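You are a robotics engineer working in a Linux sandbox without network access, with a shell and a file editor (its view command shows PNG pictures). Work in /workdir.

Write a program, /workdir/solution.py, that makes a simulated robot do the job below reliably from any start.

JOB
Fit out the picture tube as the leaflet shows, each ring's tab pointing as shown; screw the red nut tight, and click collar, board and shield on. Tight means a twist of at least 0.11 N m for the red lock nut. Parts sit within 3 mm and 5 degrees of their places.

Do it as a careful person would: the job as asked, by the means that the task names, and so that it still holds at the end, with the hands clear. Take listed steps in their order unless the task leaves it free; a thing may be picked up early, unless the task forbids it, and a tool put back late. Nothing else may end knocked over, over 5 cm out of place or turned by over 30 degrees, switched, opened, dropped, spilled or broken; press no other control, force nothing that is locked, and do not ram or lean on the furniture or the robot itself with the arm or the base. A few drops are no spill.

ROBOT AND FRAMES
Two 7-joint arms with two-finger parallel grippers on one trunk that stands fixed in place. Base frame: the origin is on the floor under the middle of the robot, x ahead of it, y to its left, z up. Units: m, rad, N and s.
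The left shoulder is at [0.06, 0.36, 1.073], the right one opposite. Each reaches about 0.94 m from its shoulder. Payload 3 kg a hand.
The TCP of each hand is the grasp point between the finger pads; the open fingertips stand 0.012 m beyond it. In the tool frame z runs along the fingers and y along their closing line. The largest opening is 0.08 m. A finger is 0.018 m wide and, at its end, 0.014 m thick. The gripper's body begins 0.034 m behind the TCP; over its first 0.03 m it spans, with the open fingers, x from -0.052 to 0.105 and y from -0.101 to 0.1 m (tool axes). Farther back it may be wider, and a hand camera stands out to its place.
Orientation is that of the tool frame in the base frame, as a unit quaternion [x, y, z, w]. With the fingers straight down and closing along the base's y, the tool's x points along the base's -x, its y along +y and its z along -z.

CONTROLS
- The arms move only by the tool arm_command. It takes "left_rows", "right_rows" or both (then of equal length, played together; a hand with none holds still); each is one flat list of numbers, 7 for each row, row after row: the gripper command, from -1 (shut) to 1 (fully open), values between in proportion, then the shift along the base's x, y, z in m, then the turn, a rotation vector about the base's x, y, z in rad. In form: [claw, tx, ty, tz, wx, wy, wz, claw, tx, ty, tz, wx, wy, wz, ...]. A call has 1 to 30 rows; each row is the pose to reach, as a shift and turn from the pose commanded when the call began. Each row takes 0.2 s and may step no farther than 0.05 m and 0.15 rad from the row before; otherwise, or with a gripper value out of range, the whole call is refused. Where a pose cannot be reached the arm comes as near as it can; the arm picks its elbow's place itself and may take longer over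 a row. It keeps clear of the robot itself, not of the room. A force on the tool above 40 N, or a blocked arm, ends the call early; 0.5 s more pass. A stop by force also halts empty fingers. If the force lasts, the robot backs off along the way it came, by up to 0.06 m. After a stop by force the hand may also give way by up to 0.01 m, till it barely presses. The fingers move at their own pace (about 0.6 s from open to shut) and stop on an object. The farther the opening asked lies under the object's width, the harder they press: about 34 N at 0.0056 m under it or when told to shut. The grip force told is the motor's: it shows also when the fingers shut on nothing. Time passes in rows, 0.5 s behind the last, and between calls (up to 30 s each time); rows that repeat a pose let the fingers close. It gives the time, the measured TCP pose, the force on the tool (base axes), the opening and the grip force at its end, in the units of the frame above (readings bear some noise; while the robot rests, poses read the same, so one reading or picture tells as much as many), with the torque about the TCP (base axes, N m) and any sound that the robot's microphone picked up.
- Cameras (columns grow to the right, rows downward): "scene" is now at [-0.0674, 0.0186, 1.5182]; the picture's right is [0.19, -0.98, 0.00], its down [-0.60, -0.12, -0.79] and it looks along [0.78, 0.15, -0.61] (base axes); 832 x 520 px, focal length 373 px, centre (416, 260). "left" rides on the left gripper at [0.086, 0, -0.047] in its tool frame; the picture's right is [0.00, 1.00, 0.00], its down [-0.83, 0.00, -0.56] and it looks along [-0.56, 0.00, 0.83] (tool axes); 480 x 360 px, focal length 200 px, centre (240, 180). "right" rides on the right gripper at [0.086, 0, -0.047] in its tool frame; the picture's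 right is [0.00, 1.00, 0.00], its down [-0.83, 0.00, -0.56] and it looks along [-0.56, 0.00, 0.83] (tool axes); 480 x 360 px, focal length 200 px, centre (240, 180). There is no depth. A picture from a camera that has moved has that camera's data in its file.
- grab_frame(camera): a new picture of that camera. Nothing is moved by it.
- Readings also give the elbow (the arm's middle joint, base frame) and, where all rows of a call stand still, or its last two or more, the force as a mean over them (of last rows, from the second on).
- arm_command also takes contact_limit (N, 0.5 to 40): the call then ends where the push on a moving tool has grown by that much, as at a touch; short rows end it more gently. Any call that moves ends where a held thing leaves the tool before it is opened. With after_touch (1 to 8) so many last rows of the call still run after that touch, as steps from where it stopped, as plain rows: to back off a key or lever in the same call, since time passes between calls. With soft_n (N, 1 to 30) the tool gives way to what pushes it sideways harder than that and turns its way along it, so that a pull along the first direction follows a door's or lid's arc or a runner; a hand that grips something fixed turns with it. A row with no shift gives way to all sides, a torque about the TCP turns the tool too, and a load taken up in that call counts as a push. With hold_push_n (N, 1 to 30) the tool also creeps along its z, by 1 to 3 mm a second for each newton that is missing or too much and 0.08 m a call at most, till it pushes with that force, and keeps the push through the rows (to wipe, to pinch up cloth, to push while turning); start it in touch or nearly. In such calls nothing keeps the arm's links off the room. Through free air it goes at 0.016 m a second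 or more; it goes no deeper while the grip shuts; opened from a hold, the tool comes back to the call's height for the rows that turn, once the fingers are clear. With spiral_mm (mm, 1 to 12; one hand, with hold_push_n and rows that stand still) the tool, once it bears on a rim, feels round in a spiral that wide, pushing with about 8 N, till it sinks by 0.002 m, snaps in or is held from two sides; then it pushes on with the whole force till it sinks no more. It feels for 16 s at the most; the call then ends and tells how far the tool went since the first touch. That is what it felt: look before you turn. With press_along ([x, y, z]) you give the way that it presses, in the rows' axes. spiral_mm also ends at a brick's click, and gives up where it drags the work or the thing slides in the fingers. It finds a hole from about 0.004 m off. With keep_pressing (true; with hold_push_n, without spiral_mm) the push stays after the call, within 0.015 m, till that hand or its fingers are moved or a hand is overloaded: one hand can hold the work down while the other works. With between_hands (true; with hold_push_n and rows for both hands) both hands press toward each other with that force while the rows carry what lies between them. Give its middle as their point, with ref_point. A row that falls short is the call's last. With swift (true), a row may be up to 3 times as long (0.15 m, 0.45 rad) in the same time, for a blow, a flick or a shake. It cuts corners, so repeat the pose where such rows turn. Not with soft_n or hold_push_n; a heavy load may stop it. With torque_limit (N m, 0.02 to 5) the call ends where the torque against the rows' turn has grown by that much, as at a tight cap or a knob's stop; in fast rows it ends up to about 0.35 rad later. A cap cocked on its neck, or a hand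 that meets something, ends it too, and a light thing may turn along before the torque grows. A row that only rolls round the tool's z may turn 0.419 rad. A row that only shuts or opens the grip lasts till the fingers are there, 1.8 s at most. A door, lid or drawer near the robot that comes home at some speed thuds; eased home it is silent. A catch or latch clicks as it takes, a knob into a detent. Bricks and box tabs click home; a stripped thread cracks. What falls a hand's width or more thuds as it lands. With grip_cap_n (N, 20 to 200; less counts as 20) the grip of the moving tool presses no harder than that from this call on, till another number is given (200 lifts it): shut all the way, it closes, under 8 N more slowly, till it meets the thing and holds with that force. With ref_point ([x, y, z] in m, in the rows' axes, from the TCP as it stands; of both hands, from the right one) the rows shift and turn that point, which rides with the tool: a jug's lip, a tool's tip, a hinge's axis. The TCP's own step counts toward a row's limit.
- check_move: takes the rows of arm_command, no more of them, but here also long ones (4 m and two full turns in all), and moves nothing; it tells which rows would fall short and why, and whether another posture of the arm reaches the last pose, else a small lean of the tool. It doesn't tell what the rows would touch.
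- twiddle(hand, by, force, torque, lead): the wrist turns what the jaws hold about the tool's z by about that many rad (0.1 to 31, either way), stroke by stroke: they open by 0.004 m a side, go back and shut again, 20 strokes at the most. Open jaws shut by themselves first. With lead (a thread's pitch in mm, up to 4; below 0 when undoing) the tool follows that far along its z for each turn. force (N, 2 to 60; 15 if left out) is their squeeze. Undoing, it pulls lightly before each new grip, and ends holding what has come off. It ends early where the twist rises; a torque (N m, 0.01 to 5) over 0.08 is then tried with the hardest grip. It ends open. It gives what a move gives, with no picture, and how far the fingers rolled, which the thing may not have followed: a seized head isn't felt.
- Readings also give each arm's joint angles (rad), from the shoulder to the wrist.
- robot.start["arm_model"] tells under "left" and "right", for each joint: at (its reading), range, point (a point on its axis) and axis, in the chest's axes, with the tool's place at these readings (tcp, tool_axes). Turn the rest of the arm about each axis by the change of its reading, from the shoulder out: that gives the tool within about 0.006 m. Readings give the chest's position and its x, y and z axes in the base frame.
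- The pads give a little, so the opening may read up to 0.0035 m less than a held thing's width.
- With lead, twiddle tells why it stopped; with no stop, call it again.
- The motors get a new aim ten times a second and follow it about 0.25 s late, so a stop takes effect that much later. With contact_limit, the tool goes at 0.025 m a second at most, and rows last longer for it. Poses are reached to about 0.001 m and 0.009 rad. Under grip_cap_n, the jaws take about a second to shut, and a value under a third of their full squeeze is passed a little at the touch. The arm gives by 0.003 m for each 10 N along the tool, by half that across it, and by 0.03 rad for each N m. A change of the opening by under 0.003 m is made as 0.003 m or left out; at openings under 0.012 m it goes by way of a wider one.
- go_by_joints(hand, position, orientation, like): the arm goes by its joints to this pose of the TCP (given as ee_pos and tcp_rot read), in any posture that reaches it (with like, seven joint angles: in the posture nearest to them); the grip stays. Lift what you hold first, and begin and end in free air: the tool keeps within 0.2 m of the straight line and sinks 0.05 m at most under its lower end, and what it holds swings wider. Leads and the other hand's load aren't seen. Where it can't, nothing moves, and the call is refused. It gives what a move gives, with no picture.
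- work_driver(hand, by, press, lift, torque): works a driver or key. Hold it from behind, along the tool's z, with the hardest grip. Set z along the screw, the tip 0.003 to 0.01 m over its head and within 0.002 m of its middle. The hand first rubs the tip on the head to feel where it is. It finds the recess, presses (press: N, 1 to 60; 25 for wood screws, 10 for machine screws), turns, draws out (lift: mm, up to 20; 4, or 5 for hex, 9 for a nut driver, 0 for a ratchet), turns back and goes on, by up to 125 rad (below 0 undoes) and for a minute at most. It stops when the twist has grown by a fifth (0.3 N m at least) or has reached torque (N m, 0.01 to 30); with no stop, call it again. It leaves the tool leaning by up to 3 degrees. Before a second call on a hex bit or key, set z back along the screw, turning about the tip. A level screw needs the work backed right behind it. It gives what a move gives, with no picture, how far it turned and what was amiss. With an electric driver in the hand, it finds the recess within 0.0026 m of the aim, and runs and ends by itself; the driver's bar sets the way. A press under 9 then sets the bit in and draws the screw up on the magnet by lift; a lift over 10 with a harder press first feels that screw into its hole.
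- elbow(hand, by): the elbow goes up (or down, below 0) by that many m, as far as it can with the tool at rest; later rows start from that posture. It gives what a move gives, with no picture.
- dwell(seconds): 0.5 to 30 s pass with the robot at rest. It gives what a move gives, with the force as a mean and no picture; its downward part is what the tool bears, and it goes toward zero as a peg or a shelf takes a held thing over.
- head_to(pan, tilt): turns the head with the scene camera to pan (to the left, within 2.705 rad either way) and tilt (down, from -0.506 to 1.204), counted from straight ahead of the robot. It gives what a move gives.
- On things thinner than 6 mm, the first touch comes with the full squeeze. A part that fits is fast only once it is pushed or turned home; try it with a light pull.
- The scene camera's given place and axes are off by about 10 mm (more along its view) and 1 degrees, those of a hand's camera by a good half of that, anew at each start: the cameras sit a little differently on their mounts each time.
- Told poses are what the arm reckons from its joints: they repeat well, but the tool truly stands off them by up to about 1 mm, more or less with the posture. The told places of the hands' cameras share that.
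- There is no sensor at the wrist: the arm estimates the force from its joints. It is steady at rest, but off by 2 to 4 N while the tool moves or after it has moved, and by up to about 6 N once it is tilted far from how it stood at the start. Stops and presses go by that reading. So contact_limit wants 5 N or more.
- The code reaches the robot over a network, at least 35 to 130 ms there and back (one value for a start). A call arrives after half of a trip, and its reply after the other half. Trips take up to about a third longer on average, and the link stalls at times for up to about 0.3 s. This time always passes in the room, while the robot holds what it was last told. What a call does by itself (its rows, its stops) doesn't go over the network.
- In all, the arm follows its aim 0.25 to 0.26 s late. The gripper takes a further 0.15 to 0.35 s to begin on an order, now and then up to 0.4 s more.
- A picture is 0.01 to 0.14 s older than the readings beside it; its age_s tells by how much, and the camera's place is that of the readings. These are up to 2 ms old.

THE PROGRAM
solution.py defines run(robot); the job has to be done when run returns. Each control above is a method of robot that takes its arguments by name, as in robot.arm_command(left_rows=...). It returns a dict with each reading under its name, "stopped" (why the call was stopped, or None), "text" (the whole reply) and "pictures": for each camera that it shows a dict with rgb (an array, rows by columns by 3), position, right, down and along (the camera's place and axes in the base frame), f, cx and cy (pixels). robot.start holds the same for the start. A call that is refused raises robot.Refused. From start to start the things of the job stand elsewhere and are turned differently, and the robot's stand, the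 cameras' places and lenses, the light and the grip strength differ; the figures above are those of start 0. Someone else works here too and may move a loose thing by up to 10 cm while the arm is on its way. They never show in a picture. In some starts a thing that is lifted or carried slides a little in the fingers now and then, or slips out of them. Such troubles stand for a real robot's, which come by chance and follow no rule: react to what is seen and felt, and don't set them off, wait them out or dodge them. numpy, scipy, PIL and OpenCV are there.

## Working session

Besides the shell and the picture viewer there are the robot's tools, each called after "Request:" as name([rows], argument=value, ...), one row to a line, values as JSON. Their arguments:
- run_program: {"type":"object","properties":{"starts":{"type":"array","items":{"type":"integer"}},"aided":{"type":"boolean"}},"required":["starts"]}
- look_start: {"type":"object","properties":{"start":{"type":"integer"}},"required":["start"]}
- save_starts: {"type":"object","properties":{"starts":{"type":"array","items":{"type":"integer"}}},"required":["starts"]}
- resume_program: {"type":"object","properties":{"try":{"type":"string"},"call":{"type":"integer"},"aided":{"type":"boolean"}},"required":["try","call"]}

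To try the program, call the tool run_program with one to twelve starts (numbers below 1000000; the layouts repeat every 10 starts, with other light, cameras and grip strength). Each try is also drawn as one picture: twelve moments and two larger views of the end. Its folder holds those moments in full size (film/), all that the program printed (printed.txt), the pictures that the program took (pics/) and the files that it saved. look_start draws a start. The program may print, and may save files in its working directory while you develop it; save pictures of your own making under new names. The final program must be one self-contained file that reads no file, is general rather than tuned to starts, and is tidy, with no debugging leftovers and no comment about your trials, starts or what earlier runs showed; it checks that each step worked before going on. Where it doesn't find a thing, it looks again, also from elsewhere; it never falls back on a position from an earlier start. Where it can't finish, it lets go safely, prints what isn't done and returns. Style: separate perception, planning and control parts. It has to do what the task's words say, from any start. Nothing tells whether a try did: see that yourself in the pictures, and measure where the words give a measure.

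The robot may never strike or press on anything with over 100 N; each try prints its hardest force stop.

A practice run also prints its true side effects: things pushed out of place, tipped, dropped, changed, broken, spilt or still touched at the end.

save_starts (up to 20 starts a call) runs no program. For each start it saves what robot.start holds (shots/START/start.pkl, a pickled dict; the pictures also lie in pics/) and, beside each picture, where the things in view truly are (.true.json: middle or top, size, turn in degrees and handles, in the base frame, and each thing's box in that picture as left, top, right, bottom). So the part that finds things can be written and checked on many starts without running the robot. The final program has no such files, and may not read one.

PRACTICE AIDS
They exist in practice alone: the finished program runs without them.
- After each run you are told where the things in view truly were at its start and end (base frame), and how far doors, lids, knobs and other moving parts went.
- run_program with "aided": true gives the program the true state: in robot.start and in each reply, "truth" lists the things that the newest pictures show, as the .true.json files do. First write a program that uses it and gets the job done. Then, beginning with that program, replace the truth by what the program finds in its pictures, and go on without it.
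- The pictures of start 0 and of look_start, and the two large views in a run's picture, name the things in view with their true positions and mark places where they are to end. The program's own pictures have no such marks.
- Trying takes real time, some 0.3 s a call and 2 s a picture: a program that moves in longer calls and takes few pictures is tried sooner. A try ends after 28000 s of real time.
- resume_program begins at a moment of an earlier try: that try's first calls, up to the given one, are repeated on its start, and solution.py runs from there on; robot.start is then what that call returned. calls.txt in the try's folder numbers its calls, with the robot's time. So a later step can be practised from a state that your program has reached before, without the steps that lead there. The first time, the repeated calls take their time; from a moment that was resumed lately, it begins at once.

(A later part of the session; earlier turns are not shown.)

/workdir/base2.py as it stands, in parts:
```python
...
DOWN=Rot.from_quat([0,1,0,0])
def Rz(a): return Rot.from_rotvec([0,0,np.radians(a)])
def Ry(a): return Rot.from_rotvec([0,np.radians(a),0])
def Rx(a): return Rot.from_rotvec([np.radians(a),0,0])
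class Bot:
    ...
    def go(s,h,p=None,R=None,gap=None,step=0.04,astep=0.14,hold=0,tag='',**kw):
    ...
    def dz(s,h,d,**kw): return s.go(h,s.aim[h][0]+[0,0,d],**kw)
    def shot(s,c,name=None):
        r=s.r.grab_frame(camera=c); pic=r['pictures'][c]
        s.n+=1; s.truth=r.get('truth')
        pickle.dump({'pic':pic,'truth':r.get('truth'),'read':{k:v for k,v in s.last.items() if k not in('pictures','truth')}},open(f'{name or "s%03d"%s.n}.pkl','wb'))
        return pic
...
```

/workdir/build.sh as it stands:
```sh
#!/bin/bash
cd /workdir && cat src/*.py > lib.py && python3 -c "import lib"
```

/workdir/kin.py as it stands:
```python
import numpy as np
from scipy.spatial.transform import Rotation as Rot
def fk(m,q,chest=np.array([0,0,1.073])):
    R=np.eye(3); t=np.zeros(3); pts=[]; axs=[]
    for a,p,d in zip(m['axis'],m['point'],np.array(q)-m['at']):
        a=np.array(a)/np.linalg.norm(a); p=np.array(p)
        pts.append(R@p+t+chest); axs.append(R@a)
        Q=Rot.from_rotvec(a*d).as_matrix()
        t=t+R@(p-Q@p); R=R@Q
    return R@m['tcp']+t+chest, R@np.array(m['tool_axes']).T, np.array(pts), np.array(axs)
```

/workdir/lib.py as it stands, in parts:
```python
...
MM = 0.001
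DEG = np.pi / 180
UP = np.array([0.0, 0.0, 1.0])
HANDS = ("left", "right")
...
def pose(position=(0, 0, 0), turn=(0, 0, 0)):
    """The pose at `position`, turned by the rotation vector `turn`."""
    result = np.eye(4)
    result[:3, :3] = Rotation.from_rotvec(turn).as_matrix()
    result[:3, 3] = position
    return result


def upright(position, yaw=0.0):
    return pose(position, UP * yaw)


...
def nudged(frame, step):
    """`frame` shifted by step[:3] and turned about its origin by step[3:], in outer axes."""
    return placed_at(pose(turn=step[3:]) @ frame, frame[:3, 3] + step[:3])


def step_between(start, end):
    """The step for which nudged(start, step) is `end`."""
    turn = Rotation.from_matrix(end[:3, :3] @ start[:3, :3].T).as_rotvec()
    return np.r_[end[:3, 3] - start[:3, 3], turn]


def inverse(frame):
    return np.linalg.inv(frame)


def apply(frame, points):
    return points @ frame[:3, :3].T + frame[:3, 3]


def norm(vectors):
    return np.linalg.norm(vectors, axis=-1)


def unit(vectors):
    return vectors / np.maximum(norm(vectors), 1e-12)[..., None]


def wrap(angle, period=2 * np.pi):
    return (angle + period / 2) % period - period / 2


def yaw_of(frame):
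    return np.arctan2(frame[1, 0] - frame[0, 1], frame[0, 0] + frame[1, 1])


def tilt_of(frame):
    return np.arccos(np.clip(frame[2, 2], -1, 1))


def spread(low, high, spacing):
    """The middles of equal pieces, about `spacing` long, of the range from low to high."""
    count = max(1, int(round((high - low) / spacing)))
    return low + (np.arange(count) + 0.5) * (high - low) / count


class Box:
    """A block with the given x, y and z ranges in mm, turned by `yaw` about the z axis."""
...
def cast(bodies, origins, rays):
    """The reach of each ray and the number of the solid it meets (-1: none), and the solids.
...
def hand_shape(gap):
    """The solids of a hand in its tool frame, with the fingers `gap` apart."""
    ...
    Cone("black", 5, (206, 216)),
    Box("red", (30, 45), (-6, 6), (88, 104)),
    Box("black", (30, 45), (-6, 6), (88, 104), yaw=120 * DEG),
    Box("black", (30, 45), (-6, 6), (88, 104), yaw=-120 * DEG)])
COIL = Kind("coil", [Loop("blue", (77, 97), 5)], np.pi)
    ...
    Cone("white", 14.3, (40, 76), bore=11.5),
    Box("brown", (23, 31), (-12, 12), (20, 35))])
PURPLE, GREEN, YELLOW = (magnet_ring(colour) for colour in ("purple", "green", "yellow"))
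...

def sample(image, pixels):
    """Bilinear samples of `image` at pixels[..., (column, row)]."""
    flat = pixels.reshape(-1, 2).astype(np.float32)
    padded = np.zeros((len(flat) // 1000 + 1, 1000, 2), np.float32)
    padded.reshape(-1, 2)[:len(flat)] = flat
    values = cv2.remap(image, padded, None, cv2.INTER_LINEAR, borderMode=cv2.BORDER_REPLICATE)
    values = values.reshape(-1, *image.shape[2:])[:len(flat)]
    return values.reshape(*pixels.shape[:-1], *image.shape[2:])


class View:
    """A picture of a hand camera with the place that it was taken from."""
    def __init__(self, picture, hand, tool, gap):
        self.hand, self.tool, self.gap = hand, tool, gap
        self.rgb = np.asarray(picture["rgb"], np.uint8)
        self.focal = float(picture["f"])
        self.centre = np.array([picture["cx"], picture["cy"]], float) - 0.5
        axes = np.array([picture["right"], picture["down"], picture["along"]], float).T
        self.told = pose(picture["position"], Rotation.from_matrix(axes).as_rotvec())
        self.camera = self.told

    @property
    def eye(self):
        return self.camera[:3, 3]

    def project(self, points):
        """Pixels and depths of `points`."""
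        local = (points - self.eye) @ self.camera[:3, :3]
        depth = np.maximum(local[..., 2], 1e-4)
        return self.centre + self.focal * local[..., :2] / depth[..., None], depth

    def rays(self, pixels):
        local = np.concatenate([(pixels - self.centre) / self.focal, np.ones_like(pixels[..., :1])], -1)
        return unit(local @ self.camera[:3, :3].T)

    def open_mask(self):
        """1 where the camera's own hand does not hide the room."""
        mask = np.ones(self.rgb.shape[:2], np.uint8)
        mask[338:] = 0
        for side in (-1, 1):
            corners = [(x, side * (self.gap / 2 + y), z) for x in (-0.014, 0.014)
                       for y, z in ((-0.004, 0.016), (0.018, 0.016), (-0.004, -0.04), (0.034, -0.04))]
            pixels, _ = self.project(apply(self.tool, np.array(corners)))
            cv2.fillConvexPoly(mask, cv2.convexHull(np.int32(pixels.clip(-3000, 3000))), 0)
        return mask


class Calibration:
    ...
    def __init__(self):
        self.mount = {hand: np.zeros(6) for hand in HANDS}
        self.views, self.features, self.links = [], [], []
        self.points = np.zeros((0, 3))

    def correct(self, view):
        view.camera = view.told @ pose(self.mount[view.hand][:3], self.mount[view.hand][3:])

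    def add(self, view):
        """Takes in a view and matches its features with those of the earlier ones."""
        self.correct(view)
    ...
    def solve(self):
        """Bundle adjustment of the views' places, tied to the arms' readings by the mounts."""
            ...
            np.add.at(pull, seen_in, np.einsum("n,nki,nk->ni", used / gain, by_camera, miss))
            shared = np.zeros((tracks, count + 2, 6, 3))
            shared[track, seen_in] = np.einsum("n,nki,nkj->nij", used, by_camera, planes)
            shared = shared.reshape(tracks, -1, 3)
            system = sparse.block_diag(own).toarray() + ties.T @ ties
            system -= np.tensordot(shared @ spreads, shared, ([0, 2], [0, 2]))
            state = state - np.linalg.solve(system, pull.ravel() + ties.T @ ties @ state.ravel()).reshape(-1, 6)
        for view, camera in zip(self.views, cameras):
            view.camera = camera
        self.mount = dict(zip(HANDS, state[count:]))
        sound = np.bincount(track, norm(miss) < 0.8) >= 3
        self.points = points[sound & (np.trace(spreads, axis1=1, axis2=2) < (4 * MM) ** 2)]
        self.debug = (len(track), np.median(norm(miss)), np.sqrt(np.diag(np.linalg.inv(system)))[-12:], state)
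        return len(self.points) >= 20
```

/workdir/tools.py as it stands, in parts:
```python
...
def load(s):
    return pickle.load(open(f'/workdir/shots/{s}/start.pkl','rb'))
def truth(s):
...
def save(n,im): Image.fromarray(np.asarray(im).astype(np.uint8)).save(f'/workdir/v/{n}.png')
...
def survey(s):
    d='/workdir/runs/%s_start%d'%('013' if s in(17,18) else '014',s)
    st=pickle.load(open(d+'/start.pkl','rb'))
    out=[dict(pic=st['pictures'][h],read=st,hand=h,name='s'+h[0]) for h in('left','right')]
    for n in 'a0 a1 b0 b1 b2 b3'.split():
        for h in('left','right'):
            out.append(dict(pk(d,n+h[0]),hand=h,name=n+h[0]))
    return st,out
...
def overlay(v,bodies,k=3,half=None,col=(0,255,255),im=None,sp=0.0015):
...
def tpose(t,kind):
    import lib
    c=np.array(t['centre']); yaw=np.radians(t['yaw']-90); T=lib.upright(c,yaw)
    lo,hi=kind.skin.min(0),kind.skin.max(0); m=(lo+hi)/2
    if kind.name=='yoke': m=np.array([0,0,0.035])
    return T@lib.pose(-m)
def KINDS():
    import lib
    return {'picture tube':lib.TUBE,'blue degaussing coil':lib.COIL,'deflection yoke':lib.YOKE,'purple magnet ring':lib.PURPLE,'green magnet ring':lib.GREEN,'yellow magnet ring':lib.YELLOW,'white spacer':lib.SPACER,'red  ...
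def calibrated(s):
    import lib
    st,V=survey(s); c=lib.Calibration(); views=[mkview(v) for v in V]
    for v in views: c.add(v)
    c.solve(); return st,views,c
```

```bash
cd /workdir && python3 - <<'EOF'
s=open('src/30_camera.py').read()
s=s.replace('''def sample(image, pixels):''','''# Colour classes as (low, high) ranges of hue (degrees), saturation and value, in a picture
# whose white balance and brightness have been evened out.
ANY = (-999, 999)
COLOURS = {
    "purple": ((253, 310), (0.2, 9), (0.15, 9)),
    "green": ((85, 175), (0.2, 9), (0.15, 9)),
    "yellow": ((40, 75), (0.4, 9), (0.4, 9)),
    "red": ((-25, 14), (0.42, 9), (0.15, 9)),
    "blue": ((200, 252), (0.2, 9), (0.15, 9)),
    "copper": ((11, 26), (0.54, 9), (0.2, 9)),
    "brown": ((16, 36), (0.54, 9), (0.25, 9)),
    "tan": ((14, 36), (0.38, 9), (0.22, 9)),
    "wood": ((20, 42), (0.25, 0.62), (0.2, 9)),
    "white": (ANY, (-9, 0.24), (0.52, 9)),
    "steel": (ANY, (-9, 0.24), (0.36, 9)),
    "grey": (ANY, (-9, 0.2), (0.33, 9)),
    "dark": (ANY, ANY, (-9, 0.42)),
    "black": (ANY, (-9, 0.5), (-9, 0.35)),
}
LOOK_ALIKE = ({"white", "steel", "grey"}, {"dark", "black"}, {"copper", "brown", "tan", "wood"})


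def alike(colour, other):
    return colour == other or any({colour, other} <= group for group in LOOK_ALIKE)


def colour_match(hsv, colour):
    """How well (0 to 1) each pixel fits a colour class."""
    match = np.ones(hsv.shape[:-1], np.float32)
    for channel, ((low, high), softness) in enumerate(zip(COLOURS[colour], (6, 0.12, 0.14))):
        inside = np.minimum(hsv[..., channel] - low, high - hsv[..., channel])
        match *= np.clip(0.5 + inside / softness, 0, 1)
    return match


def sample(image, pixels):''')
s=s.replace('''        self.camera = self.told

    @property''','''        self.camera = self.told
        self.maps = {}

    def finger_tint(self):
        """The colour cast, read off the grey fingers."""
        spots = [(0.0105, side * (self.gap / 2 + y), z) for side in (-1, 1)
                 for y in (0.008, 0.011, 0.014) for z in (-0.018, -0.021, -0.024)]
        colours = sample(self.rgb, self.project(apply(self.tool, np.array(spots)))[0]) + 1.0
        return np.median(colours / colours[:, 1:2], axis=0)

    def balance(self, tint):
        """Evens out the colour cast, and the brightness by that of the wood in view."""
        hsv = cv2.cvtColor(np.float32(self.rgb / (255 * tint)), cv2.COLOR_RGB2HSV)
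        hsv[..., 0] = (hsv[..., 0] + 40) % 360 - 40
        wood = hsv[colour_match(hsv, "wood") > 0.5, 2]
        if len(wood) > 3000:
            hsv[..., 2] *= np.clip(0.62 / np.quantile(wood, 0.6), 0.7, 1.6)
        self.hsv, self.maps = hsv, {}
        self.open = self.open_mask()
        self.smooth = cv2.GaussianBlur(np.float32(self.rgb) / 255, (0, 0), 0.6)

    def colour(self, name):
        if name not in self.maps:
            self.maps[name] = colour_match(self.hsv, name)
        return self.maps[name]

    @property''')
s=s.replace('''        self.points = np.zeros((0, 3))

    def correct(self, view):
        view.camera = view.told @ pose(self.mount[view.hand][:3], self.mount[view.hand][3:])
''','''        self.points = np.zeros((0, 3))
        self.tint = {hand: np.ones(3) for hand in HANDS}

    def correct(self, view):
        view.camera = view.told @ pose(self.mount[view.hand][:3], self.mount[view.hand][3:])
        view.balance(self.tint[view.hand])
''')
s=s.replace('''            view.camera = camera
        self.mount''','''            view.camera = camera
        for hand in {view.hand for view in self.views}:
            self.tint[hand] = np.median([view.finger_tint() for view in self.views if view.hand == hand], axis=0)
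        for view in self.views:
            view.balance(self.tint[view.hand])
        self.mount''')
open('src/30_camera.py','w').write(s)
s=open('src/20_parts.py').read()
s=s.replace('Box("brown", (23, 31)','Box("tan", (23, 31)')
s=s.replace('''    Box("red", (30, 45), (-6, 6), (88, 104)),
''','''    Box("red", (30, 45), (-6, 6), (88, 104)),
    Box("red", (-57, -46), (-9, 9), (70, 84), sharp=False),
''')
open('src/20_parts.py','w').write(s)
EOF
cat > src/32_fit.py <<'EOF'
def colour_samples(kind, frame, eye, rays, cell, others=()):
    """What a grid of rays would show of a part, as {colour: (points, weights)}.

    The points are in the part's frame.  Those of a colour weigh positive, those just beside
    it negative, so that a perfect match sums to 1.  `cell` is the grid's pitch at the part.
    """
    reach, index, solids = cast([(kind.shape, frame), *others], eye, rays.reshape(-1, 3))
    reach, index = reach.reshape(rays.shape[:2]), index.reshape(rays.shape[:2])
    own = (index >= 0) & (index < len(kind.shape))
    names = [solid.colour for solid in solids] + ["nothing"]
    found = {}
    for colour in sorted({solid.colour for solid in kind.shape}):
        inside = own & np.array([name == colour for name in names])[index]
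        if inside.sum() < 4:
            continue
        gap, nearest = ndimage.distance_transform_edt(~inside, return_indices=True)
        differs = np.array([name is not None and not alike(name, colour) for name in names])[index]
        beside = differs & (gap * cell < max(3.5 * MM, 0.06 * kind.radius, 1.5 * cell))
        depth = np.where(own, reach, reach[tuple(nearest)])
        points, weights = [], []
        for cells, sign in ((inside, 1), (beside, -1)):
            chosen = np.flatnonzero(cells)
            chosen = chosen[np.random.default_rng(0).permutation(len(chosen))[:120]]
            points.append(eye + rays.reshape(-1, 3)[chosen] * depth.ravel()[chosen, None])
            weights.append(np.full(len(chosen), sign * inside.sum() ** 0.33 / max(len(chosen), 20)))
        found[colour] = (apply(inverse(frame), np.concatenate(points)), np.concatenate(weights))
    total = sum(weights[weights > 0].sum() for _, weights in found.values())
    return {colour: (points, weights / total) for colour, (points, weights) in found.items()}


class Template:
    """The colours that a view should show of a part at about a given pose."""

    def __init__(self, kind, frame, view, others=()):
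        self.view, self.samples = view, {}
        pixels, depth = view.project(apply(frame, kind.skin))
        scale = view.focal / np.median(depth)
        low = np.maximum(pixels.min(0) - 5 * MM * scale, 0)
        high = np.minimum(pixels.max(0) + 5 * MM * scale, view.rgb.shape[1::-1])
        self.size = 0.0
        if (high - low).min() > 4 and depth.min() > 0.02:
            pitch = max((high - low).max() / 70, 0.7)
            grid = np.dstack(np.meshgrid(*[np.arange(a, b, pitch) for a, b in zip(low, high)]))
            others = [*others, (hand_shape(view.gap), view.tool)]
            self.samples = colour_samples(kind, frame, view.eye, view.rays(grid), pitch / scale, others)
            inside = ((pixels >= low) & (pixels <= high)).all(1).mean()
            self.size = scale * inside ** 2 * bool(self.samples)

    def scores(self, frames):
        """How well the picture fits the part at each of these poses (1: perfectly)."""
        total = np.zeros(len(frames))
        local = (inverse(self.view.camera) @ frames)[:, :3].astype(np.float32)
        for colour, (points, weights) in self.samples.items():
            seen = np.float32(np.c_[points, np.ones(len(points))]) @ local.transpose(0, 2, 1)
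            pixels = seen[..., :2] * (self.view.focal / np.maximum(seen[..., 2:], 1e-3)) + self.view.centre
            total += sample(self.view.colour(colour), pixels) @ weights
        return total


def colour_scores(templates, frames):
    sizes = np.array([template.size for template in templates])
    return sizes @ [template.scores(frames) for template in templates] / max(sizes.sum(), 1e-9)


def visible_edges(kind, frame, view, others):
    """The edges of a part that a view should show: points and directions in the part's
    frame, and the colours on their two sides (None where unknown or the same)."""
    eye = apply(inverse(frame), view.eye)
    spacing = max(2 * norm(eye) / view.focal, kind.radius / 40)
    edges = [(*solid.edges(eye, spacing), number) for number, solid in enumerate(kind.shape) if solid.sharp]
    points, directions = (np.concatenate([edge[k] for edge in edges]) for k in (0, 1))
    owner = np.concatenate([np.full(len(edge[0]), edge[2]) for edge in edges])
    pixels, across = edge_pixels(view, frame, points, directions)
    keep = ((pixels > 6) & (pixels < np.subtract(view.rgb.shape[1::-1], 7))).all(1)
    points, directions, owner, pixels, across = (a[keep] for a in (points, directions, owner, pixels, across))
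    bodies = [(kind.shape, frame), *others, (hand_shape(view.gap), view.tool)]
    rays = view.rays(np.concatenate([pixels + shift * across for shift in (-0.3, 0.3, -3, 3)]))
    reach, index, solids = cast(bodies, view.eye, rays)
    behind, index = reach.reshape(4, -1) - norm(apply(frame, points) - view.eye), index.reshape(4, -1)
    mine = index[:2] == owner
    outline = (mine[0] != mine[1]) & (np.where(mine[0], behind[1], behind[0]) > -1.5 * MM)
    crease = mine.all(0) & (behind[:2].max(0) > -0.6 * MM)
    names = np.array([solid.colour for solid in solids] + [None], object)
    at_hand = (index >= len(solids) - len(bodies[-1][0])).any(0)
    keep = (outline | crease) & ~at_hand
    sides = names[index[:2, keep]]
    sides[:, [alike(*pair) for pair in sides.T]] = None
    return points[keep], directions[keep], sides


def edge_pixels(view, frame, points, directions):
    """Where edge points lie in a view, and the unit steps across the edges there."""
    pixels = view.project(apply(frame, points))[0]
    along = unit(view.project(apply(frame, points + 0.1 * MM * directions))[0] - pixels)
    return pixels, np.c_[-along[:, 1], along[:, 0]]


def match_edges(view, pixels, across, sides, slack):
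    """How far across each edge the picture's edge lies, and how clear that is (0 to 1)."""
    offsets = np.arange(-2.5 * slack - 2, 2.5 * slack + 2.1, 0.5)
    line = pixels[:, None] + offsets[:, None] * across[:, None]
    colours = sample(view.smooth, line)
    slope = norm(colours[:, 2:] - colours[:, :-2])[:, 1:-1]
    change = np.zeros(line.shape[:2])
    for colour in set(sides.ravel()) - {None}:
        sign = (sides[1] == colour) * 1.0 - (sides[0] == colour)
        change += sign[:, None] * sample(view.colour(colour), line)
    known = (sides != None).any(0)[:, None]  # noqa: E711
    expected = np.where(known, np.clip(0.3 + 1.5 * (change[:, 4:] - change[:, :-4]), 0, 1), 0.5)
    offsets = offsets[2:-2]
    peak = (slope[:, 1:-1] >= slope[:, 2:]) & (slope[:, 1:-1] > slope[:, :-2])
    clear = (slope / (slope + 0.08) * expected)[:, 1:-1] * peak
    best = (clear * np.exp(-0.5 * (offsets[1:-1] / slack) ** 2)).argmax(1)
    rows = np.arange(len(best))
    before, top, after = (slope[rows, best + k] for k in range(3))
    fine = 0.25 * (before - after) / np.minimum(before - 2 * top + after, -1e-6)
    return offsets[best + 1] + np.clip(fine, -0.25, 0.25), clear[rows, best]


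class Fit:
    """Finds the pose of a part in some views, near a guess.

    `doubt` holds the guess's likely error along and about the three `axes`; `others` are
    bodies that may hide the part.  Results: frame, score (colours), support (edges).
    """

    def __init__(self, kind, views, guess, doubt, axes=np.eye(3), others=(), search=True):
        self.kind, self.views, self.guess, self.others = kind, views, guess, list(others)
        self.basis = np.kron(np.eye(2), axes) * doubt
        self.frame, self.support, self.error = guess, 0.0, np.array(doubt)
        if search:
            self._search()
        for slack in (2.0, 1.2, 0.8):
            self._snap(slack)
        self.score = colour_scores(self._templates(), self.frame[None])[0]

    def _templates(self):
        return [Template(self.kind, self.frame, view, self.others) for view in self.views]

    def _search(self):
        """A narrowing random search for the pose at which the colours fit best."""
        random, middle, width = np.random.default_rng(0), np.zeros(6), np.full(6, 1.2)
        for round_number in range(6):
            if round_number % 3 == 0:
                templates = self._templates()
            tries = middle + width * np.r_[np.zeros((1, 6)), random.normal(size=(250, 6))]
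            steps = tries @ self.basis.T
            frames = np.tile(self.guess, (len(steps), 1, 1))
            frames[:, :3, :3] = Rotation.from_rotvec(steps[:, 3:]).as_matrix() @ self.guess[:3, :3]
            frames[:, :3, 3] += steps[:, :3]
            order = np.argsort(0.004 * (tries ** 2).sum(1) - colour_scores(templates, frames))
            middle, width = tries[order[0]], 0.45 * width + 0.3 * tries[order[:12]].std(0)
            self.frame = frames[order[0]]

    def _snap(self, slack):
        """Gauss-Newton steps that lay the part's edges on those in the pictures."""
        edges = [(view, *visible_edges(self.kind, self.frame, view, self.others)) for view in self.views]
        edges = [edge for edge in edges if len(edge[1]) > 8]
        prior = np.linalg.inv(self.basis @ self.basis.T)
        for _ in range(4 if edges else 0):
            system, pull, agree = prior.copy(), prior @ step_between(self.frame, self.guess), []
            for view, points, directions, sides in edges:
                pixels, across = edge_pixels(view, self.frame, points, directions)
                miss, clear = match_edges(view, pixels, across, sides, slack)
                world = apply(self.frame, points)
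                slope = np.c_[across, -(across * (pixels - view.centre)).sum(1) / view.focal]
                slope = slope @ view.camera[:3, :3].T * view.focal / view.project(world)[1][:, None]
                slope = np.c_[slope, np.cross(world - self.frame[:3, 3], slope)]
                weight = clear / (1 + (miss / (0.6 * slack)) ** 2) ** 2 * min(1, 150 / len(miss)) / 0.7 ** 2
                system += slope.T @ (slope * weight[:, None])
                pull += slope.T @ (weight * miss)
                agree.append((clear > 0.15) & (np.abs(miss) < 1))
            self.frame = nudged(self.frame, np.linalg.solve(system, pull))
            self.support = np.concatenate(agree).mean()
            self.error = np.sqrt(np.diag(np.linalg.inv(system)))


class TopView:
    """Views merged into pictures from straight above, of any level over the table."""

    def __init__(self, views, low, high, table, cell):
        self.views, self.low, self.table, self.cell = views, np.asarray(low), table, cell
        self.size = tuple(np.ceil((high - self.low) / cell).astype(int))
        self.layers = {}

    def place(self, column, row):
        return self.low + self.cell * np.stack([column, row], -1)

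    def warp(self, view, image, height):
        """A view's image as it falls on the level `height` over the table."""
        grid = np.array([[self.cell, 0, self.low[0]], [0, self.cell, self.low[1]],
                         [0, 0, self.table + height], [0, 0, 1]])
        lens = np.array([[view.focal, 0, view.centre[0]], [0, view.focal, view.centre[1]], [0, 0, 1]])
        matrix = lens @ (inverse(view.camera) @ grid)[:3]
        depth = matrix[2, 0] * np.arange(self.size[0]) + matrix[2, 1] * np.arange(self.size[1])[:, None] + matrix[2, 2]
        warped = cv2.warpPerspective(image, matrix, self.size, flags=cv2.INTER_LINEAR | cv2.WARP_INVERSE_MAP)
        return warped * (depth > 0.03)

    def layer(self, colour, height):
        """The match with a colour at that level; nearer and steeper views count for more."""
        level = round(height / (4 * MM))
        if (colour, level) not in self.layers:
            total, weights = 0, 1e-9
            for view in self.views:
                weight = np.float32(view.open * self._sharpness(view))
                total = total + self.warp(view, view.colour(colour) * weight, level * 4 * MM)
                weights = weights + self.warp(view, weight, level * 4 * MM)
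            self.layers[colour, level] = np.float32(total / weights)
        return self.layers[colour, level]

    def _sharpness(self, view):
        if "sharpness" not in view.maps:
            pixels = np.dstack(np.meshgrid(*map(np.arange, view.rgb.shape[1::-1]))).astype(float)
            steepness = np.maximum(-view.rays(pixels)[..., 2], 0)
            view.maps["sharpness"] = np.float32(steepness ** 6 / (view.eye[2] - self.table) ** 4)
        return view.maps["sharpness"]

    def candidates(self, kind, count, lifts=(0.0,), period=None):
        """The best upright poses for a part that stands at one of the `lifts`, with scores."""
        margin = int(np.ceil((1.06 * kind.radius + 5 * MM) / self.cell)) + 1
        ticks = np.arange(-margin, margin + 0.1, 0.5 if margin < 20 else 1) * self.cell
        rays = unit(np.dstack([*np.meshgrid(ticks, ticks), np.full((len(ticks),) * 2, -20.0)]))
        samples = colour_samples(kind, np.eye(4), 20 * UP, rays, ticks[1] - ticks[0])
        period = kind.period if period is None else period
        yaws = spread(0, period, min(15 * DEG, 2.5 * self.cell / kind.radius))
        best, choice = np.full(self.size[::-1], -9.0, np.float32), np.zeros(self.size[::-1], int)
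        options = list(itertools.product(lifts, yaws))
        for number, (lift, yaw) in enumerate(options):
            score = np.zeros_like(best)
            for colour, (points, weights) in samples.items():
                points = apply(upright(UP * lift, yaw), points)
                cells = np.round(points[:, :2] / self.cell).astype(int).clip(-margin, margin) + margin
                bands = np.round((points[:, 2] - lift) / (12 * MM))
                for band in np.unique(bands):
                    kernel, mine = np.zeros((2 * margin + 1,) * 2, np.float32), bands == band
                    np.add.at(kernel, (cells[mine, 1], cells[mine, 0]), weights[mine])
                    score += cv2.filter2D(self.layer(colour, points[mine, 2].mean()), -1, kernel)
            choice[score > best] = number
            best = np.maximum(best, score)
        found = []
        for _ in range(count):
            row, column = np.unravel_index(best.argmax(), best.shape)
            lift, yaw = options[choice[row, column]]
            found.append((best[row, column], upright((*self.place(column, row), self.table + lift), yaw)))
            cv2.circle(best, (int(column), int(row)), int(0.8 * kind.radius / self.cell), -9.0, -1)
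        return found


EOF
./build.sh && cat > t.py <<'EOF'
from tools import *
import lib,time,sys
np.set_printoptions(precision=1,suppress=True,linewidth=200)
K=KINDS()
for s in map(int,sys.argv[1:]):
    st,views,c=calibrated(s)
    TT=[t for t in truth(s) if t['name'] in K]; xy=np.array([t['centre'][:2] for t in TT])
    lo,hi=xy.min(0)-0.15,xy.max(0)+0.15
    tops={r:lib.TopView(views,lo,hi,0.86,r) for r in (0.002,0.004)}
    for name,k in K.items():
        t0=time.time()
        top=tops[0.004 if k.radius>0.06 else 0.002]
        n=3 if k is lib.SPACER else 1
        lifts=(0.016,) if k.height<0.01 and k.radius<0.05 and k is not lib.TRAY else (0.006,) if k is lib.YOKE else (0.0,)
        if k is lib.TRAY: continue
        F=top.candidates(k,n+1,lifts,0 if k is lib.YOKE else None); t1=time.time()
        out=''
        for sc,T in F[:n]:
            tr=min((tpose(t,k) for t in TT if t['name']==name),key=lambda P:np.linalg.norm(P[:2,3]-T[:2,3]))
            out+=' | %.2f d%s y%4.0f'%(sc,1e3*(T-tr)[:2,3],np.degrees(lib.wrap(lib.yaw_of(T)-lib.yaw_of(tr),k.period or 1e-9)))
        print(s,'%-12s'%k.name,out,'next %.2f'%F[-1][0],'t%.1f'%(t1-t0))
EOF
python3 t.py 10 13 14
```

```text
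10 tube          | 0.41 d[-4.  1.] y   1 next 0.20 t3.9
10 coil          | 0.50 d[-0. -2.] y  -2 next 0.17 t0.1
10 yoke          | 0.32 d[ 0. -1.] y-138 next 0.14 t0.3
10 purple ring   | 0.38 d[-1.5 -1. ] y  -4 next 0.23 t0.4
10 green ring    | 0.41 d[1.5 0. ] y   4 next 0.23 t0.3
10 yellow ring   | 0.38 d[-0.5 -2. ] y  -4 next 0.23 t0.4
10 spacer        | 0.48 d[ 1. -1.] y  -0 | 0.47 d[1. 0.] y  -0 | 0.47 d[ 2. -1.] y  -0 next 0.22 t0.0
10 nut           | 0.41 d[2.  0.1] y  -0 next 0.13 t0.0
10 collar        | 0.55 d[ 2. -1.] y  -0 next 0.19 t0.0
10 board         | 0.44 d[-1. -1.] y  -4 next 0.20 t2.8
10 shield        | 0.61 d[1. 0.] y  -0 next 0.43 t0.1
13 tube          | 0.44 d[-2.  1.] y  -3 next 0.22 t3.8
13 coil          | 0.63 d[ 1. -1.] y   1 next 0.16 t0.1
13 yoke          | 0.31 d[-3.  1.] y -46 next 0.16 t0.3
13 purple ring   | 0.34 d[0.5 1. ] y   4 next 0.22 t0.3
13 green ring    | 0.37 d[-1.5 -0. ] y  -4 next 0.22 t0.3
13 yellow ring   | 0.32 d[-1.5 -2. ] y  -4 next 0.22 t0.3
13 spacer        | 0.36 d[1. 0.] y  -0 | 0.35 d[ 1. -0.] y  -0 | 0.32 d[ 1. -1.] y  -0 next 0.21 t0.0
13 nut           | 0.34 d[-5.   1.1] y  -0 next 0.13 t0.0
13 collar        | 0.50 d[1. 1.] y  -0 next 0.19 t0.0
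13 board         | 0.32 d[1. 1.] y   6 next 0.22 t3.5
13 shield        | 0.56 d[-0. 10.] y -86 next 0.54 t0.1
14 tube          | 0.51 d[0. 0.] y  -0 next 0.21 t3.8
14 coil          | 0.58 d[ 1. -1.] y   0 next 0.16 t0.1
14 yoke          | 0.39 d[-1. -1.] y   1 next 0.15 t0.3
14 purple ring   | 0.39 d[-1.4 -0.7] y   7 next 0.23 t0.3
14 green ring    | 0.41 d[-1.4 -0.7] y   7 next 0.24 t0.3
14 yellow ring   | 0.32 d[2.6 1.3] y   7 next 0.22 t0.3
14 spacer        | 0.37 d[ 1. -1.] y  -0 | 0.36 d[ 1. -1.] y  -0 | 0.35 d[ 1. -1.] y  -0 next 0.20 t0.0
14 nut           | 0.37 d[-1.   0.1] y   0 next 0.13 t0.0
14 collar        | 0.56 d[0. 0.] y   0 next 0.21 t0.0
14 board         | 0.39 d[ 0. -2.] y   4 next 0.19 t2.7
14 shield        | 0.49 d[-6.  6.] y -87 next 0.45 t0.1
```

```bash
cd /workdir && python3 - <<'EOF'
s=open('src/32_fit.py').read()
s=s.replace("for colour in sorted({solid.colour for solid in kind.shape}):","for colour in sorted({solid.colour for solid in kind.shape} - {None}):")
open('src/32_fit.py','w').write(s)
EOF
./build.sh && cat > t.py <<'EOF'
from tools import *
import lib,time,sys
from lib import MM,DEG
np.set_printoptions(precision=1,suppress=True,linewidth=200)
K=KINDS(); rng=np.random.default_rng(0); E={}
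for s in map(int,sys.argv[1:]):
    st,views,c=calibrated(s); ims=[]
    for t in truth(s):
        if t['name'] not in K: continue
        k=K[t['name']]; tr=tpose(t,k); t0=time.time()
        if k is lib.TRAY: tr[2,3]=0.86
        g=lib.nudged(tr,np.r_[rng.normal(size=3)*0.002,0,0,rng.normal()*0.05])
        vs=sorted(views,key=lambda v:-lib.Template(k,g,v).size)[:4]
        tl=1 if k in(lib.TUBE,lib.TRAY,lib.COIL) else 8 if k in (lib.YOKE,lib.BOARD,lib.SHIELD) else 2
        f=lib.Fit(k,vs,g,[3*MM,3*MM,3*MM,tl*DEG,tl*DEG,5*DEG])
        m=lib.inverse(tr)@np.r_[t['centre'],1]
        d=1e3*((f.frame@m)[:3]-t['centre']); dy=np.degrees(lib.wrap(lib.yaw_of(f.frame)-lib.yaw_of(tr),k.period or 1e-9))
        E.setdefault(k.name,[]).append(np.r_[d,dy,np.degrees(lib.tilt_of(f.frame))-t['tilt'],f.score,f.support,time.time()-t0])
        ims.append(overlay(vs[0],[(k.shape,f.frame)],k=min(5,0.12/k.radius*np.linalg.norm(vs[0].eye-tr[:3,3])/0.3*1.1),half=110))
    if s==int(sys.argv[1]): save('a',grid(ims,7))
np.set_printoptions(precision=2)
for n,e in E.items():
    e=np.array(e); print('%-12s'%n,'mean',e.mean(0),'sd',e.std(0)[:5],'max',abs(e).max(0)[:5].round(1),'min',e.min(0)[5:7])
EOF
python3 t.py 13 10 11 12 14 15 16 17 18 19
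```

```text
tube         mean [ 0.17 -0.01 -2.11  0.05  0.23  0.58  0.73  0.39] sd [0.38 0.63 0.92 0.43 0.12] max [0.7 1.4 4.1 0.9 0.5] min [0.52 0.53]
coil         mean [ 0.67 -0.03 -1.4   0.19  0.7   0.76  0.86  0.14] sd [0.62 1.04 0.52 0.28 0.24] max [1.5 2.3 2.3 0.6 1. ] min [0.65 0.77]
yoke         mean [-0.37 -0.57  0.36 -0.13 -0.15  0.49  0.74  0.3 ] sd [0.64 0.94 0.9  1.22 1.42] max [1.8 2.  2.2 2.9 3.8] min [0.26 0.6 ]
purple ring  mean [-0.3   0.26  0.34 -0.32  0.4   0.66  0.9   0.11] sd [0.49 0.62 0.65 0.45 0.16] max [1.1 1.4 1.3 1.2 0.6] min [0.6  0.86]
spacer       mean [-0.16  0.35  1.32  0.    0.49  0.67  0.88  0.08] sd [0.49 0.61 0.87 0.   0.31] max [1.1 1.5 2.4 0.  1.4] min [0.56 0.75]
green ring   mean [-0.13  0.29  0.06 -0.33  0.42  0.67  0.91  0.11] sd [0.54 0.55 0.73 0.42 0.26] max [1.  1.1 1.4 1.3 0.8] min [0.61 0.87]
yellow ring  mean [ 0.16  0.38  1.16 -0.25  0.54  0.54  0.95  0.11] sd [0.54 0.64 0.88 0.33 0.19] max [1.1 1.4 2.2 0.8 0.9] min [0.39 0.86]
nut          mean [-0.29  0.72  0.2   0.    0.37  0.62  0.87  0.09] sd [0.63 0.52 0.71 0.   0.21] max [1.8 2.1 1.5 0.  0.8] min [0.58 0.8 ]
collar       mean [0.28 0.35 0.8  0.   0.68 0.6  0.89 0.08] sd [0.56 0.71 0.94 0.   0.31] max [1.1 1.7 2.1 0.  1.1] min [0.57 0.81]
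board        mean [-0.14 -0.32  0.    0.39  0.94  0.44  0.8   0.23] sd [0.85 0.7  0.86 0.53 1.22] max [1.5 1.1 1.5 1.1 3.1] min [0.29 0.69]
shield       mean [0.   0.41 0.28 0.1  2.25 0.68 0.85 0.09] sd [1.22 0.77 0.92 0.54 8.04] max [ 2.3  1.3  1.7  1.  12.9] min [0.62 0.75]
ring board   mean [-0.84 -1.9  -1.81  9.7   0.27 -0.12  0.1   0.15] sd [ 3.3   4.04  2.42 16.03  0.19] max [ 6.3  8.3  4.9 23.9  0.5] min [-0.24  0.08]
```

View /workdir/v/a.png

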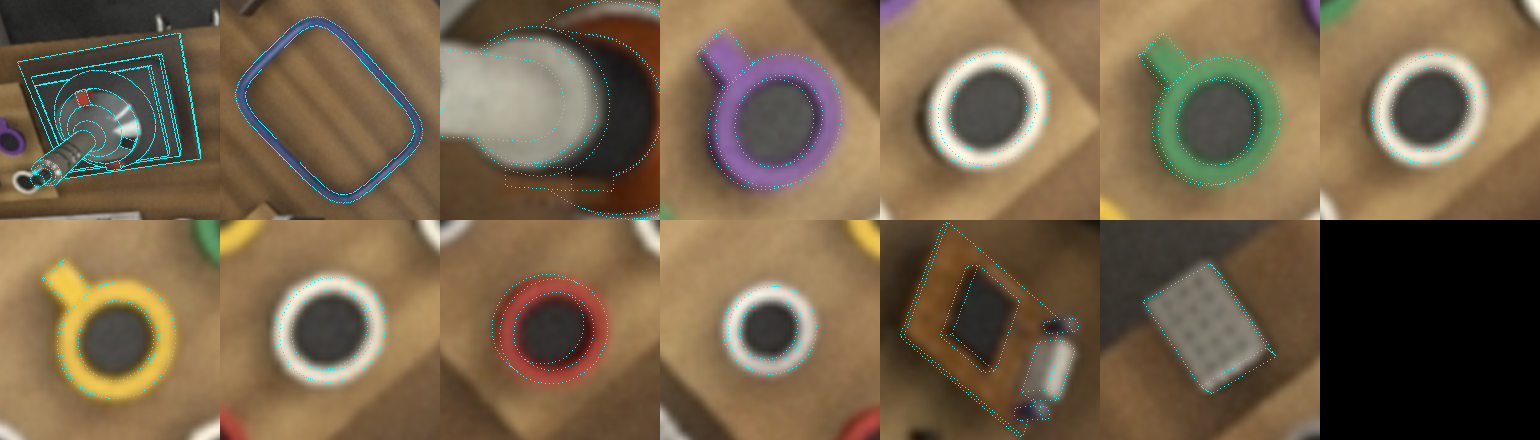

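```bash
cd /workdir && cat >> tools.py <<'EOF'
def closeup(p,hand='left',gap=0.08,tint=None):
    import lib
    v=lib.View(p,hand,np.eye(4),gap)
    m=np.eye(4); m[:3,:3]=np.array([[0,1,0],[-0.8268,0,-0.5625],[-0.5625,0,0.8268]]).T; m[:3,3]=[0.086,0,-0.047]
    v.tool=v.told@np.linalg.inv(m); v.balance(v.finger_tint()); return v
EOF
cat > t.py <<'EOF'
from tools import *
import lib,glob
from kin import fk
from lib import MM,DEG
np.set_printoptions(precision=2,suppress=True,linewidth=200)
m=load(1)['arm_model']
for run in ('010','012'):
  fs=sorted(glob.glob(f'runs/{run}*/*.pkl'),key=lambda f:pickle.load(open(f,'rb'))['read']['time'])
  for f in fs:
    r=pickle.load(open(f,'rb'))['read']; 
    h='right' if f.endswith(('collar_pre.pkl','shield_pre.pkl')) else 'left'
    q=r[h+'_joint angles']; p,R,pts,ax=fk(m[h],q)
    d=lib.unit(pts[4]-pts[0]); e=pts[3]-pts[0]; e-=d*(e@d); upv=lib.unit(np.array([0,0,1])-d*d[2]); lf=np.cross(upv,d)
    if 's0' not in f: print('%-28s'%f[5:],h[0],p,np.array(q),'swivel %.0f'%np.degrees(np.arctan2(e@lf,e@upv)))
for s in (13,17):
  st,V=survey(s)
  for v in V[0::2]+V[1::2]:
    h=v['hand']; q=v['read'][h+'_joint angles']; p,R,pts,ax=fk(m[h],q)
    d=lib.unit(pts[4]-pts[0]); e=pts[3]-pts[0]; e-=d*(e@d); upv=lib.unit(np.array([0,0,1])-d*d[2]); lf=np.cross(upv,d)
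    print(s,v['name'],p,np.array(q),'swivel %.0f'%np.degrees(np.arctan2(e@lf,e@upv)))
EOF
python3 t.py
```

```text
010_start1/green_over.pkl    l [0.73 0.19 1.1 ] [ 0.21  0.43  0.04  1.39 -0.01  1.32  0.18] swivel 1
010_start1/green_done.pkl    l [0.73 0.19 1.1 ] [ 0.21  0.43  0.04  1.39 -0.02  1.32  0.18] swivel 1
010_start1/yellow_over.pkl   l [0.73 0.2  1.1 ] [-0.41  0.6   0.9   1.38 -0.46  1.39  1.98] swivel 28
010_start1/yellow_done.pkl   l [0.73 0.2  1.1 ] [-0.41  0.6   0.9   1.37 -0.46  1.4   1.99] swivel 28
010_start1/spacer_flat.pkl   l [ 0.63 -0.    0.91] [-0.18  0.85  0.95  1.62 -0.77  1.09  1.06] swivel 38
010_start1/spacer_over.pkl   l [0.73 0.19 1.1 ] [-0.52  0.7   1.11  1.37 -0.63  1.44  0.5 ] swivel 38
010_start1/spacer_done.pkl   l [0.73 0.19 1.11] [-0.51  0.7   1.11  1.35 -0.62  1.46  0.49] swivel 38
010_start1/nut_flat.pkl      l [ 0.63 -0.01  0.91] [-0.17  0.84  0.94  1.63 -0.75  1.07  1.06] swivel 37
010_start1/nut_over.pkl      l [0.73 0.19 1.1 ] [-0.49  0.68  1.06  1.36 -0.58  1.44  0.48] swivel 36
010_start1/nut_low.pkl       l [0.73 0.19 1.05] [-0.51  0.72  1.04  1.46 -0.62  1.32  0.51] swivel 36
012_start1/nut_done.pkl      l [0.73 0.19 1.12] [-0.14  0.48  0.51  1.35 -0.24  1.38 -2.17] swivel 14
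012_start1/collar_pre.pkl    r [ 0.69 -0.18  0.96] [ 0.37  0.44 -0.11  1.76  0.06  0.95  0.17] swivel 3
012_start1/collar_held.pkl   l [0.6  0.2  1.15] [-0.03  0.    0.32  1.86 -0.01  1.28  0.29] swivel 0
012_start1/collar_flat.pkl   l [ 0.63 -0.01  0.92] [ 0.27  0.59  0.35  1.67 -0.25  0.93  0.79] swivel 11
012_start1/collar_over.pkl   l [0.73 0.2  1.1 ] [ 0.03  0.44  0.28  1.4  -0.12  1.31  0.24] swivel 7
012_start1/collar_low.pkl    l [0.73 0.2  1.06] [ 0.03  0.46  0.27  1.48 -0.13  1.22  0.25] swivel 7
012_start1/collar_done.pkl   l [0.73 0.19 1.11] [ 0.04  0.44  0.27  1.38 -0.12  1.33  0.24] swivel 7
012_start1/board_pre.pkl     l [0.82 0.47 0.94] [-0.35  0.9   0.35  1.08 -0.3   1.2  -2.23] swivel 16
012_start1/board_grip.pkl    l [0.82 0.47 0.88] [-0.35  0.97  0.34  1.12 -0.32  1.09 -2.22] swivel 16
012_start1/board_over.pkl    l [0.73 0.2  1.12] [ 0.08  0.45  0.21  1.33 -0.09  1.38  0.21] swivel 6
012_start1/board_low.pkl     l [0.73 0.2  1.09] [ 0.04  0.45  0.26  1.4  -0.12  1.31  0.24] swivel 7
012_start1/board_done.pkl    l [0.73 0.2  1.11] [ 0.05  0.47  0.25  1.32 -0.12  1.38  0.23] swivel 7
012_start1/shield_pre.pkl    r [ 0.59 -0.26  0.96] [ 0.35  0.12 -0.17  2.23  0.02  0.8   1.36] swivel 1
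012_start1/shield_held.pkl   l [0.6  0.2  1.15] [0.02 0.01 0.27 1.84 0.   1.29 0.29] swivel 0
012_start1/shield_flat.pkl   l [ 0.63 -0.01  0.92] [ 0.16  0.63  0.49  1.65 -0.35  0.97 -0.72] swivel 16
012_start1/shield_over.pkl   l [0.73 0.2  1.12] [-0.1   0.47  0.46  1.33 -0.21  1.4  -1.28] swivel 13
012_start1/shield_low.pkl    l [0.73 0.2  1.11] [-0.1   0.47  0.46  1.38 -0.21  1.35 -1.28] swivel 12
012_start1/shield_done.pkl   l [0.72 0.2  1.12] [-0.1   0.43  0.45  1.39 -0.2   1.36 -1.28] swivel 11
012_start1/all_done.pkl      l [0.6  0.2  1.15] [-0.05  0.01  0.34  1.85  0.01  1.28  0.29] swivel 0
13 sl [0.63 0.18 1.21] [ 0.23  0.11  0.08  1.58 -0.01  1.46  0.31] swivel 1
13 a0l [0.63 0.18 1.21] [0.16 0.35 0.03 1.23 0.31 1.86 0.85] swivel 1
13 a1l [0.66 0.18 1.21] [ 0.17  0.21  0.14  1.44 -0.03  1.49 -0.31] swivel 2
13 b0l [0.68 0.4  1.17] [-0.09  0.48 -0.11  1.11  0.33  1.88  0.7 ] swivel -3
13 b1l [0.68 0.37 1.17] [-0.01  0.18 -0.02  1.58  0.    1.38 -0.22] swivel -0
13 b2l [0.64 0.18 1.17] [ 0.31  0.53  0.16  1.06 -0.37  2.01 -0.59] swivel 5
13 b3l [0.7  0.16 1.17] [ 0.23  0.56  0.09  0.99 -0.01  1.77  0.21] swivel 3
13 sr [ 0.51 -0.34  1.24] [ 0.02 -0.33  0.03  2.    0.01  1.47  0.04] swivel 1
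13 a0r [ 0.51 -0.34  1.24] [-0.05 -0.09 -0.01  1.72  0.23  1.88  0.58] swivel -0
13 a1r [ 0.54 -0.34  1.24] [ 0.05 -0.24  0.    1.92 -0.    1.47 -0.56] swivel 0
13 b0r [ 0.68 -0.4   1.17] [-0.09  0.52 -0.11  1.06  0.3   1.93  0.63] swivel 4
13 b1r [ 0.63 -0.34  1.17] [ 0.03  0.02 -0.    1.79 -0.    1.34 -0.22] swivel 0
13 b2r [ 0.65 -0.21  1.17] [ 0.27  0.53  0.14  1.05 -0.35  2.01 -0.6 ] swivel -4
13 b3r [ 0.64 -0.21  1.17] [0.18 0.24 0.07 1.47 0.02 1.61 0.2 ] swivel -1
17 sl [ 0.48 -0.05  1.18] [ 0.67  0.09  0.11  1.67 -0.01  1.38  0.78] swivel 1
17 a0l [ 0.48 -0.05  1.18] [0.58 0.16 0.06 1.58 0.4  1.54 1.21] swivel 1
17 a1l [ 0.51 -0.05  1.18] [ 0.6   0.16  0.15  1.58 -0.02  1.4   0.14] swivel 2
17 b0l [0.65 0.15 1.17] [ 0.29  0.48 -0.07  1.11  0.31  1.88  0.71] swivel -2
17 b1l [0.72 0.12 1.17] [ 0.33  0.51  0.02  1.1  -0.01  1.53 -0.21] swivel 1
17 b2l [0.61 0.09 1.17] [ 0.51  0.53  0.07  1.05 -0.33  2.01 -0.62] swivel 2
17 b3l [0.67 0.08 1.17] [0.41 0.56 0.01 0.99 0.03 1.77 0.18] swivel 0
17 sr [ 0.36 -0.42  1.23] [-0.04 -0.78 -0.09  2.34 -0.07  1.58 -0.11] swivel -7
17 a0r [ 0.36 -0.42  1.23] [-0.18 -0.5  -0.08  2.11  0.12  1.94  0.39] swivel -3
17 a1r [ 0.39 -0.42  1.23] [ 0.1  -0.7  -0.18  2.28 -0.12  1.55 -0.65] swivel -12
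17 b0r [ 0.38 -0.56  1.17] [-0.36 -0.35 -0.28  2.15  0.17  1.68  0.64] swivel -7
17 b1r [ 0.38 -0.48  1.17] [-0.12 -0.69 -0.18  2.44 -0.12  1.39 -0.13] swivel -10
17 b2r [ 0.61 -0.33  1.17] [ 0.14  0.26  0.04  1.45 -0.28  1.88 -0.58] swivel -1
17 b3r [ 0.64 -0.33  1.17] [ 0.09  0.18 -0.05  1.55  0.05  1.58  0.18] swivel 1
```

```bash
cd /workdir
cat > exp.py <<'EOF'
def run(robot):
    b=Bot(robot); L='left'; Rr='right'
    N=np.array([0.7277,0.195,0.86]); ty=-94
    spot=np.array([0.634,-0.005,0.868])
    def find(name,near):
        return min((t for t in b.truth if name in t['name']),key=lambda t:np.linalg.norm(np.array(t['centre'])[:2]-near[:2]))
    def tell(name,near=N):
        t=find(name,np.array(near)); print('   T',t['name'],t['centre'],t['yaw'],t['tilt'],t['foot_top_z']); return t
    def extra(): print('   X',[l[:110] for l in b.last['text'].split('\n') if not l.startswith(('left','right_','chest','head'))], b.last['left_ee_pos'], b.last['left_contact_force'])
    b.go(L,[N[0],N[1],1.0455],step=0.02,gap=0.052)
    for tq in (0.22,0.32,0.45,0.65,0.9):
        b.last=robot.twiddle(hand=L,by=2.0,force=15,torque=tq,lead=1.5); extra(); txt=b.last['text']; b.aim[L]=b.pose(L); b.gap[L]=0.06
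        b.shot(L); print(tq,[(n,find(n,N)['yaw']) for n in ('nut','yellow','green','purple','yoke','tube')])
        if 'crack' in txt: break
    b.dz(L,0.07)
    def relay(name,c,w,z,yaw,yaw2):
        Rg=Rz(yaw)*DOWN
        b.go(Rr,[c[0],c[1],0.96],Rg,gap=w+0.014); b.go(Rr,[c[0],c[1],0.90],Rg); b.go(Rr,[c[0],c[1],z],Rg,step=0.005)
        b.go(Rr,gap=0,hold=1); b.dz(Rr,0.025,step=0.01)
        b.go(Rr,spot+[0,0,0.05],Rz(yaw2)*DOWN)
        b.go(Rr,spot+[0,0,0.005],contact_limit=6,step=0.005); b.go(Rr,gap=w+0.012,hold=1); b.dz(Rr,0.06); b.go(Rr,[0.55,-0.25,1.0])
    def fetch(name,w,yaw,z):
        b.go(L,[0.6,0.05,1.14],DOWN,gap=w+0.012); b.go(L,spot+[0,0,0.05],Rz(yaw)*DOWN); b.shot(L,name+'_flat'); t=tell(name,spot)
        c=np.array(t['centre'])
        b.go(L,[c[0],c[1],z],contact_limit=6,step=0.005)
        b.go(L,gap=0,hold=1); b.dz(L,0.03,step=0.01); b.go(L,[0.6,0.05,1.13])
    def press(name,n,**k):
        b.last=robot.arm_command(left_rows=[-1,0,0,0,0,0,0]*10,hold_push_n=n,**k); extra(); b.aim[L]=b.pose(L); b.shot(L); tell(name)
    def raw(g,dz):
        b.last=robot.arm_command(left_rows=[g,0,0,dz,0,0,0]*2); print('raw',g,dz); extra(); b.aim[L]=b.pose(L)
    c=np.array([0.827,0.472]); Rg=Rz(-127)*DOWN
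    b.go(L,[0.75,0.42,1.12],Rg,gap=0.075); b.go(L,[c[0],c[1],0.90])
    b.go(L,[c[0],c[1],0.8745],step=0.01,contact_limit=6); b.go(L,gap=0,hold=1)
    b.dz(L,0.03,step=0.01); b.go(L,[0.76,0.40,1.12]); b.go(L,[N[0],N[1],1.11],Rz(-4)*DOWN,step=0.025); b.shot(L,'board_over'); tell('neck board')
    b.go(L,[N[0],N[1],1.07],contact_limit=6,step=0.004); extra()
    press('neck board',28); raw(-1,0); raw(-1,0.002); raw(0.85,0); raw(0.85,0.01); raw(0.85,0.04); b.gap[L]=0.075; b.shot(L,'board_done')
    relay('shield',[0.588,-0.262],0.028,0.8765,22-90,4-90); fetch('shield',0.028,4-90,0.8855)
    M=N+0.006*np.array([np.cos(np.radians(-4)),np.sin(np.radians(-4)),0])+[0.001,0.001,0]
    b.go(L,[M[0],M[1],1.12],Rz(-94)*DOWN,step=0.025); b.shot(L,'shield_over'); tell('shield')
    b.go(L,[M[0],M[1],1.085],contact_limit=6,step=0.004); extra(); b.shot(L,'shield_low'); tell('shield')
    press('shield',15,spiral_mm=3); press('shield',28)
    b.go(L,gap=0.036,hold=1); b.dz(L,0.06); b.shot(L,'shield_done'); tell('shield')
    b.go(L,[0.5,0.25,1.2],DOWN); b.go(Rr,[0.5,-0.25,1.2],Rz(90)*Ry(-45)*DOWN)
    for k,(p,R) in enumerate((([0.52,0.25,1.17],DOWN),([0.55,0.35,1.25],Rx(80)*DOWN),([0.65,0.3,1.2],Rx(45)*Ry(-40)*DOWN))):
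        b.go(L,p,R,hold=1); b.shot(Rr,f'arm{k}r'); b.shot('scene',f'arm{k}s')
EOF
cat base2.py exp.py > solution.py
```

```text
(no output)
```

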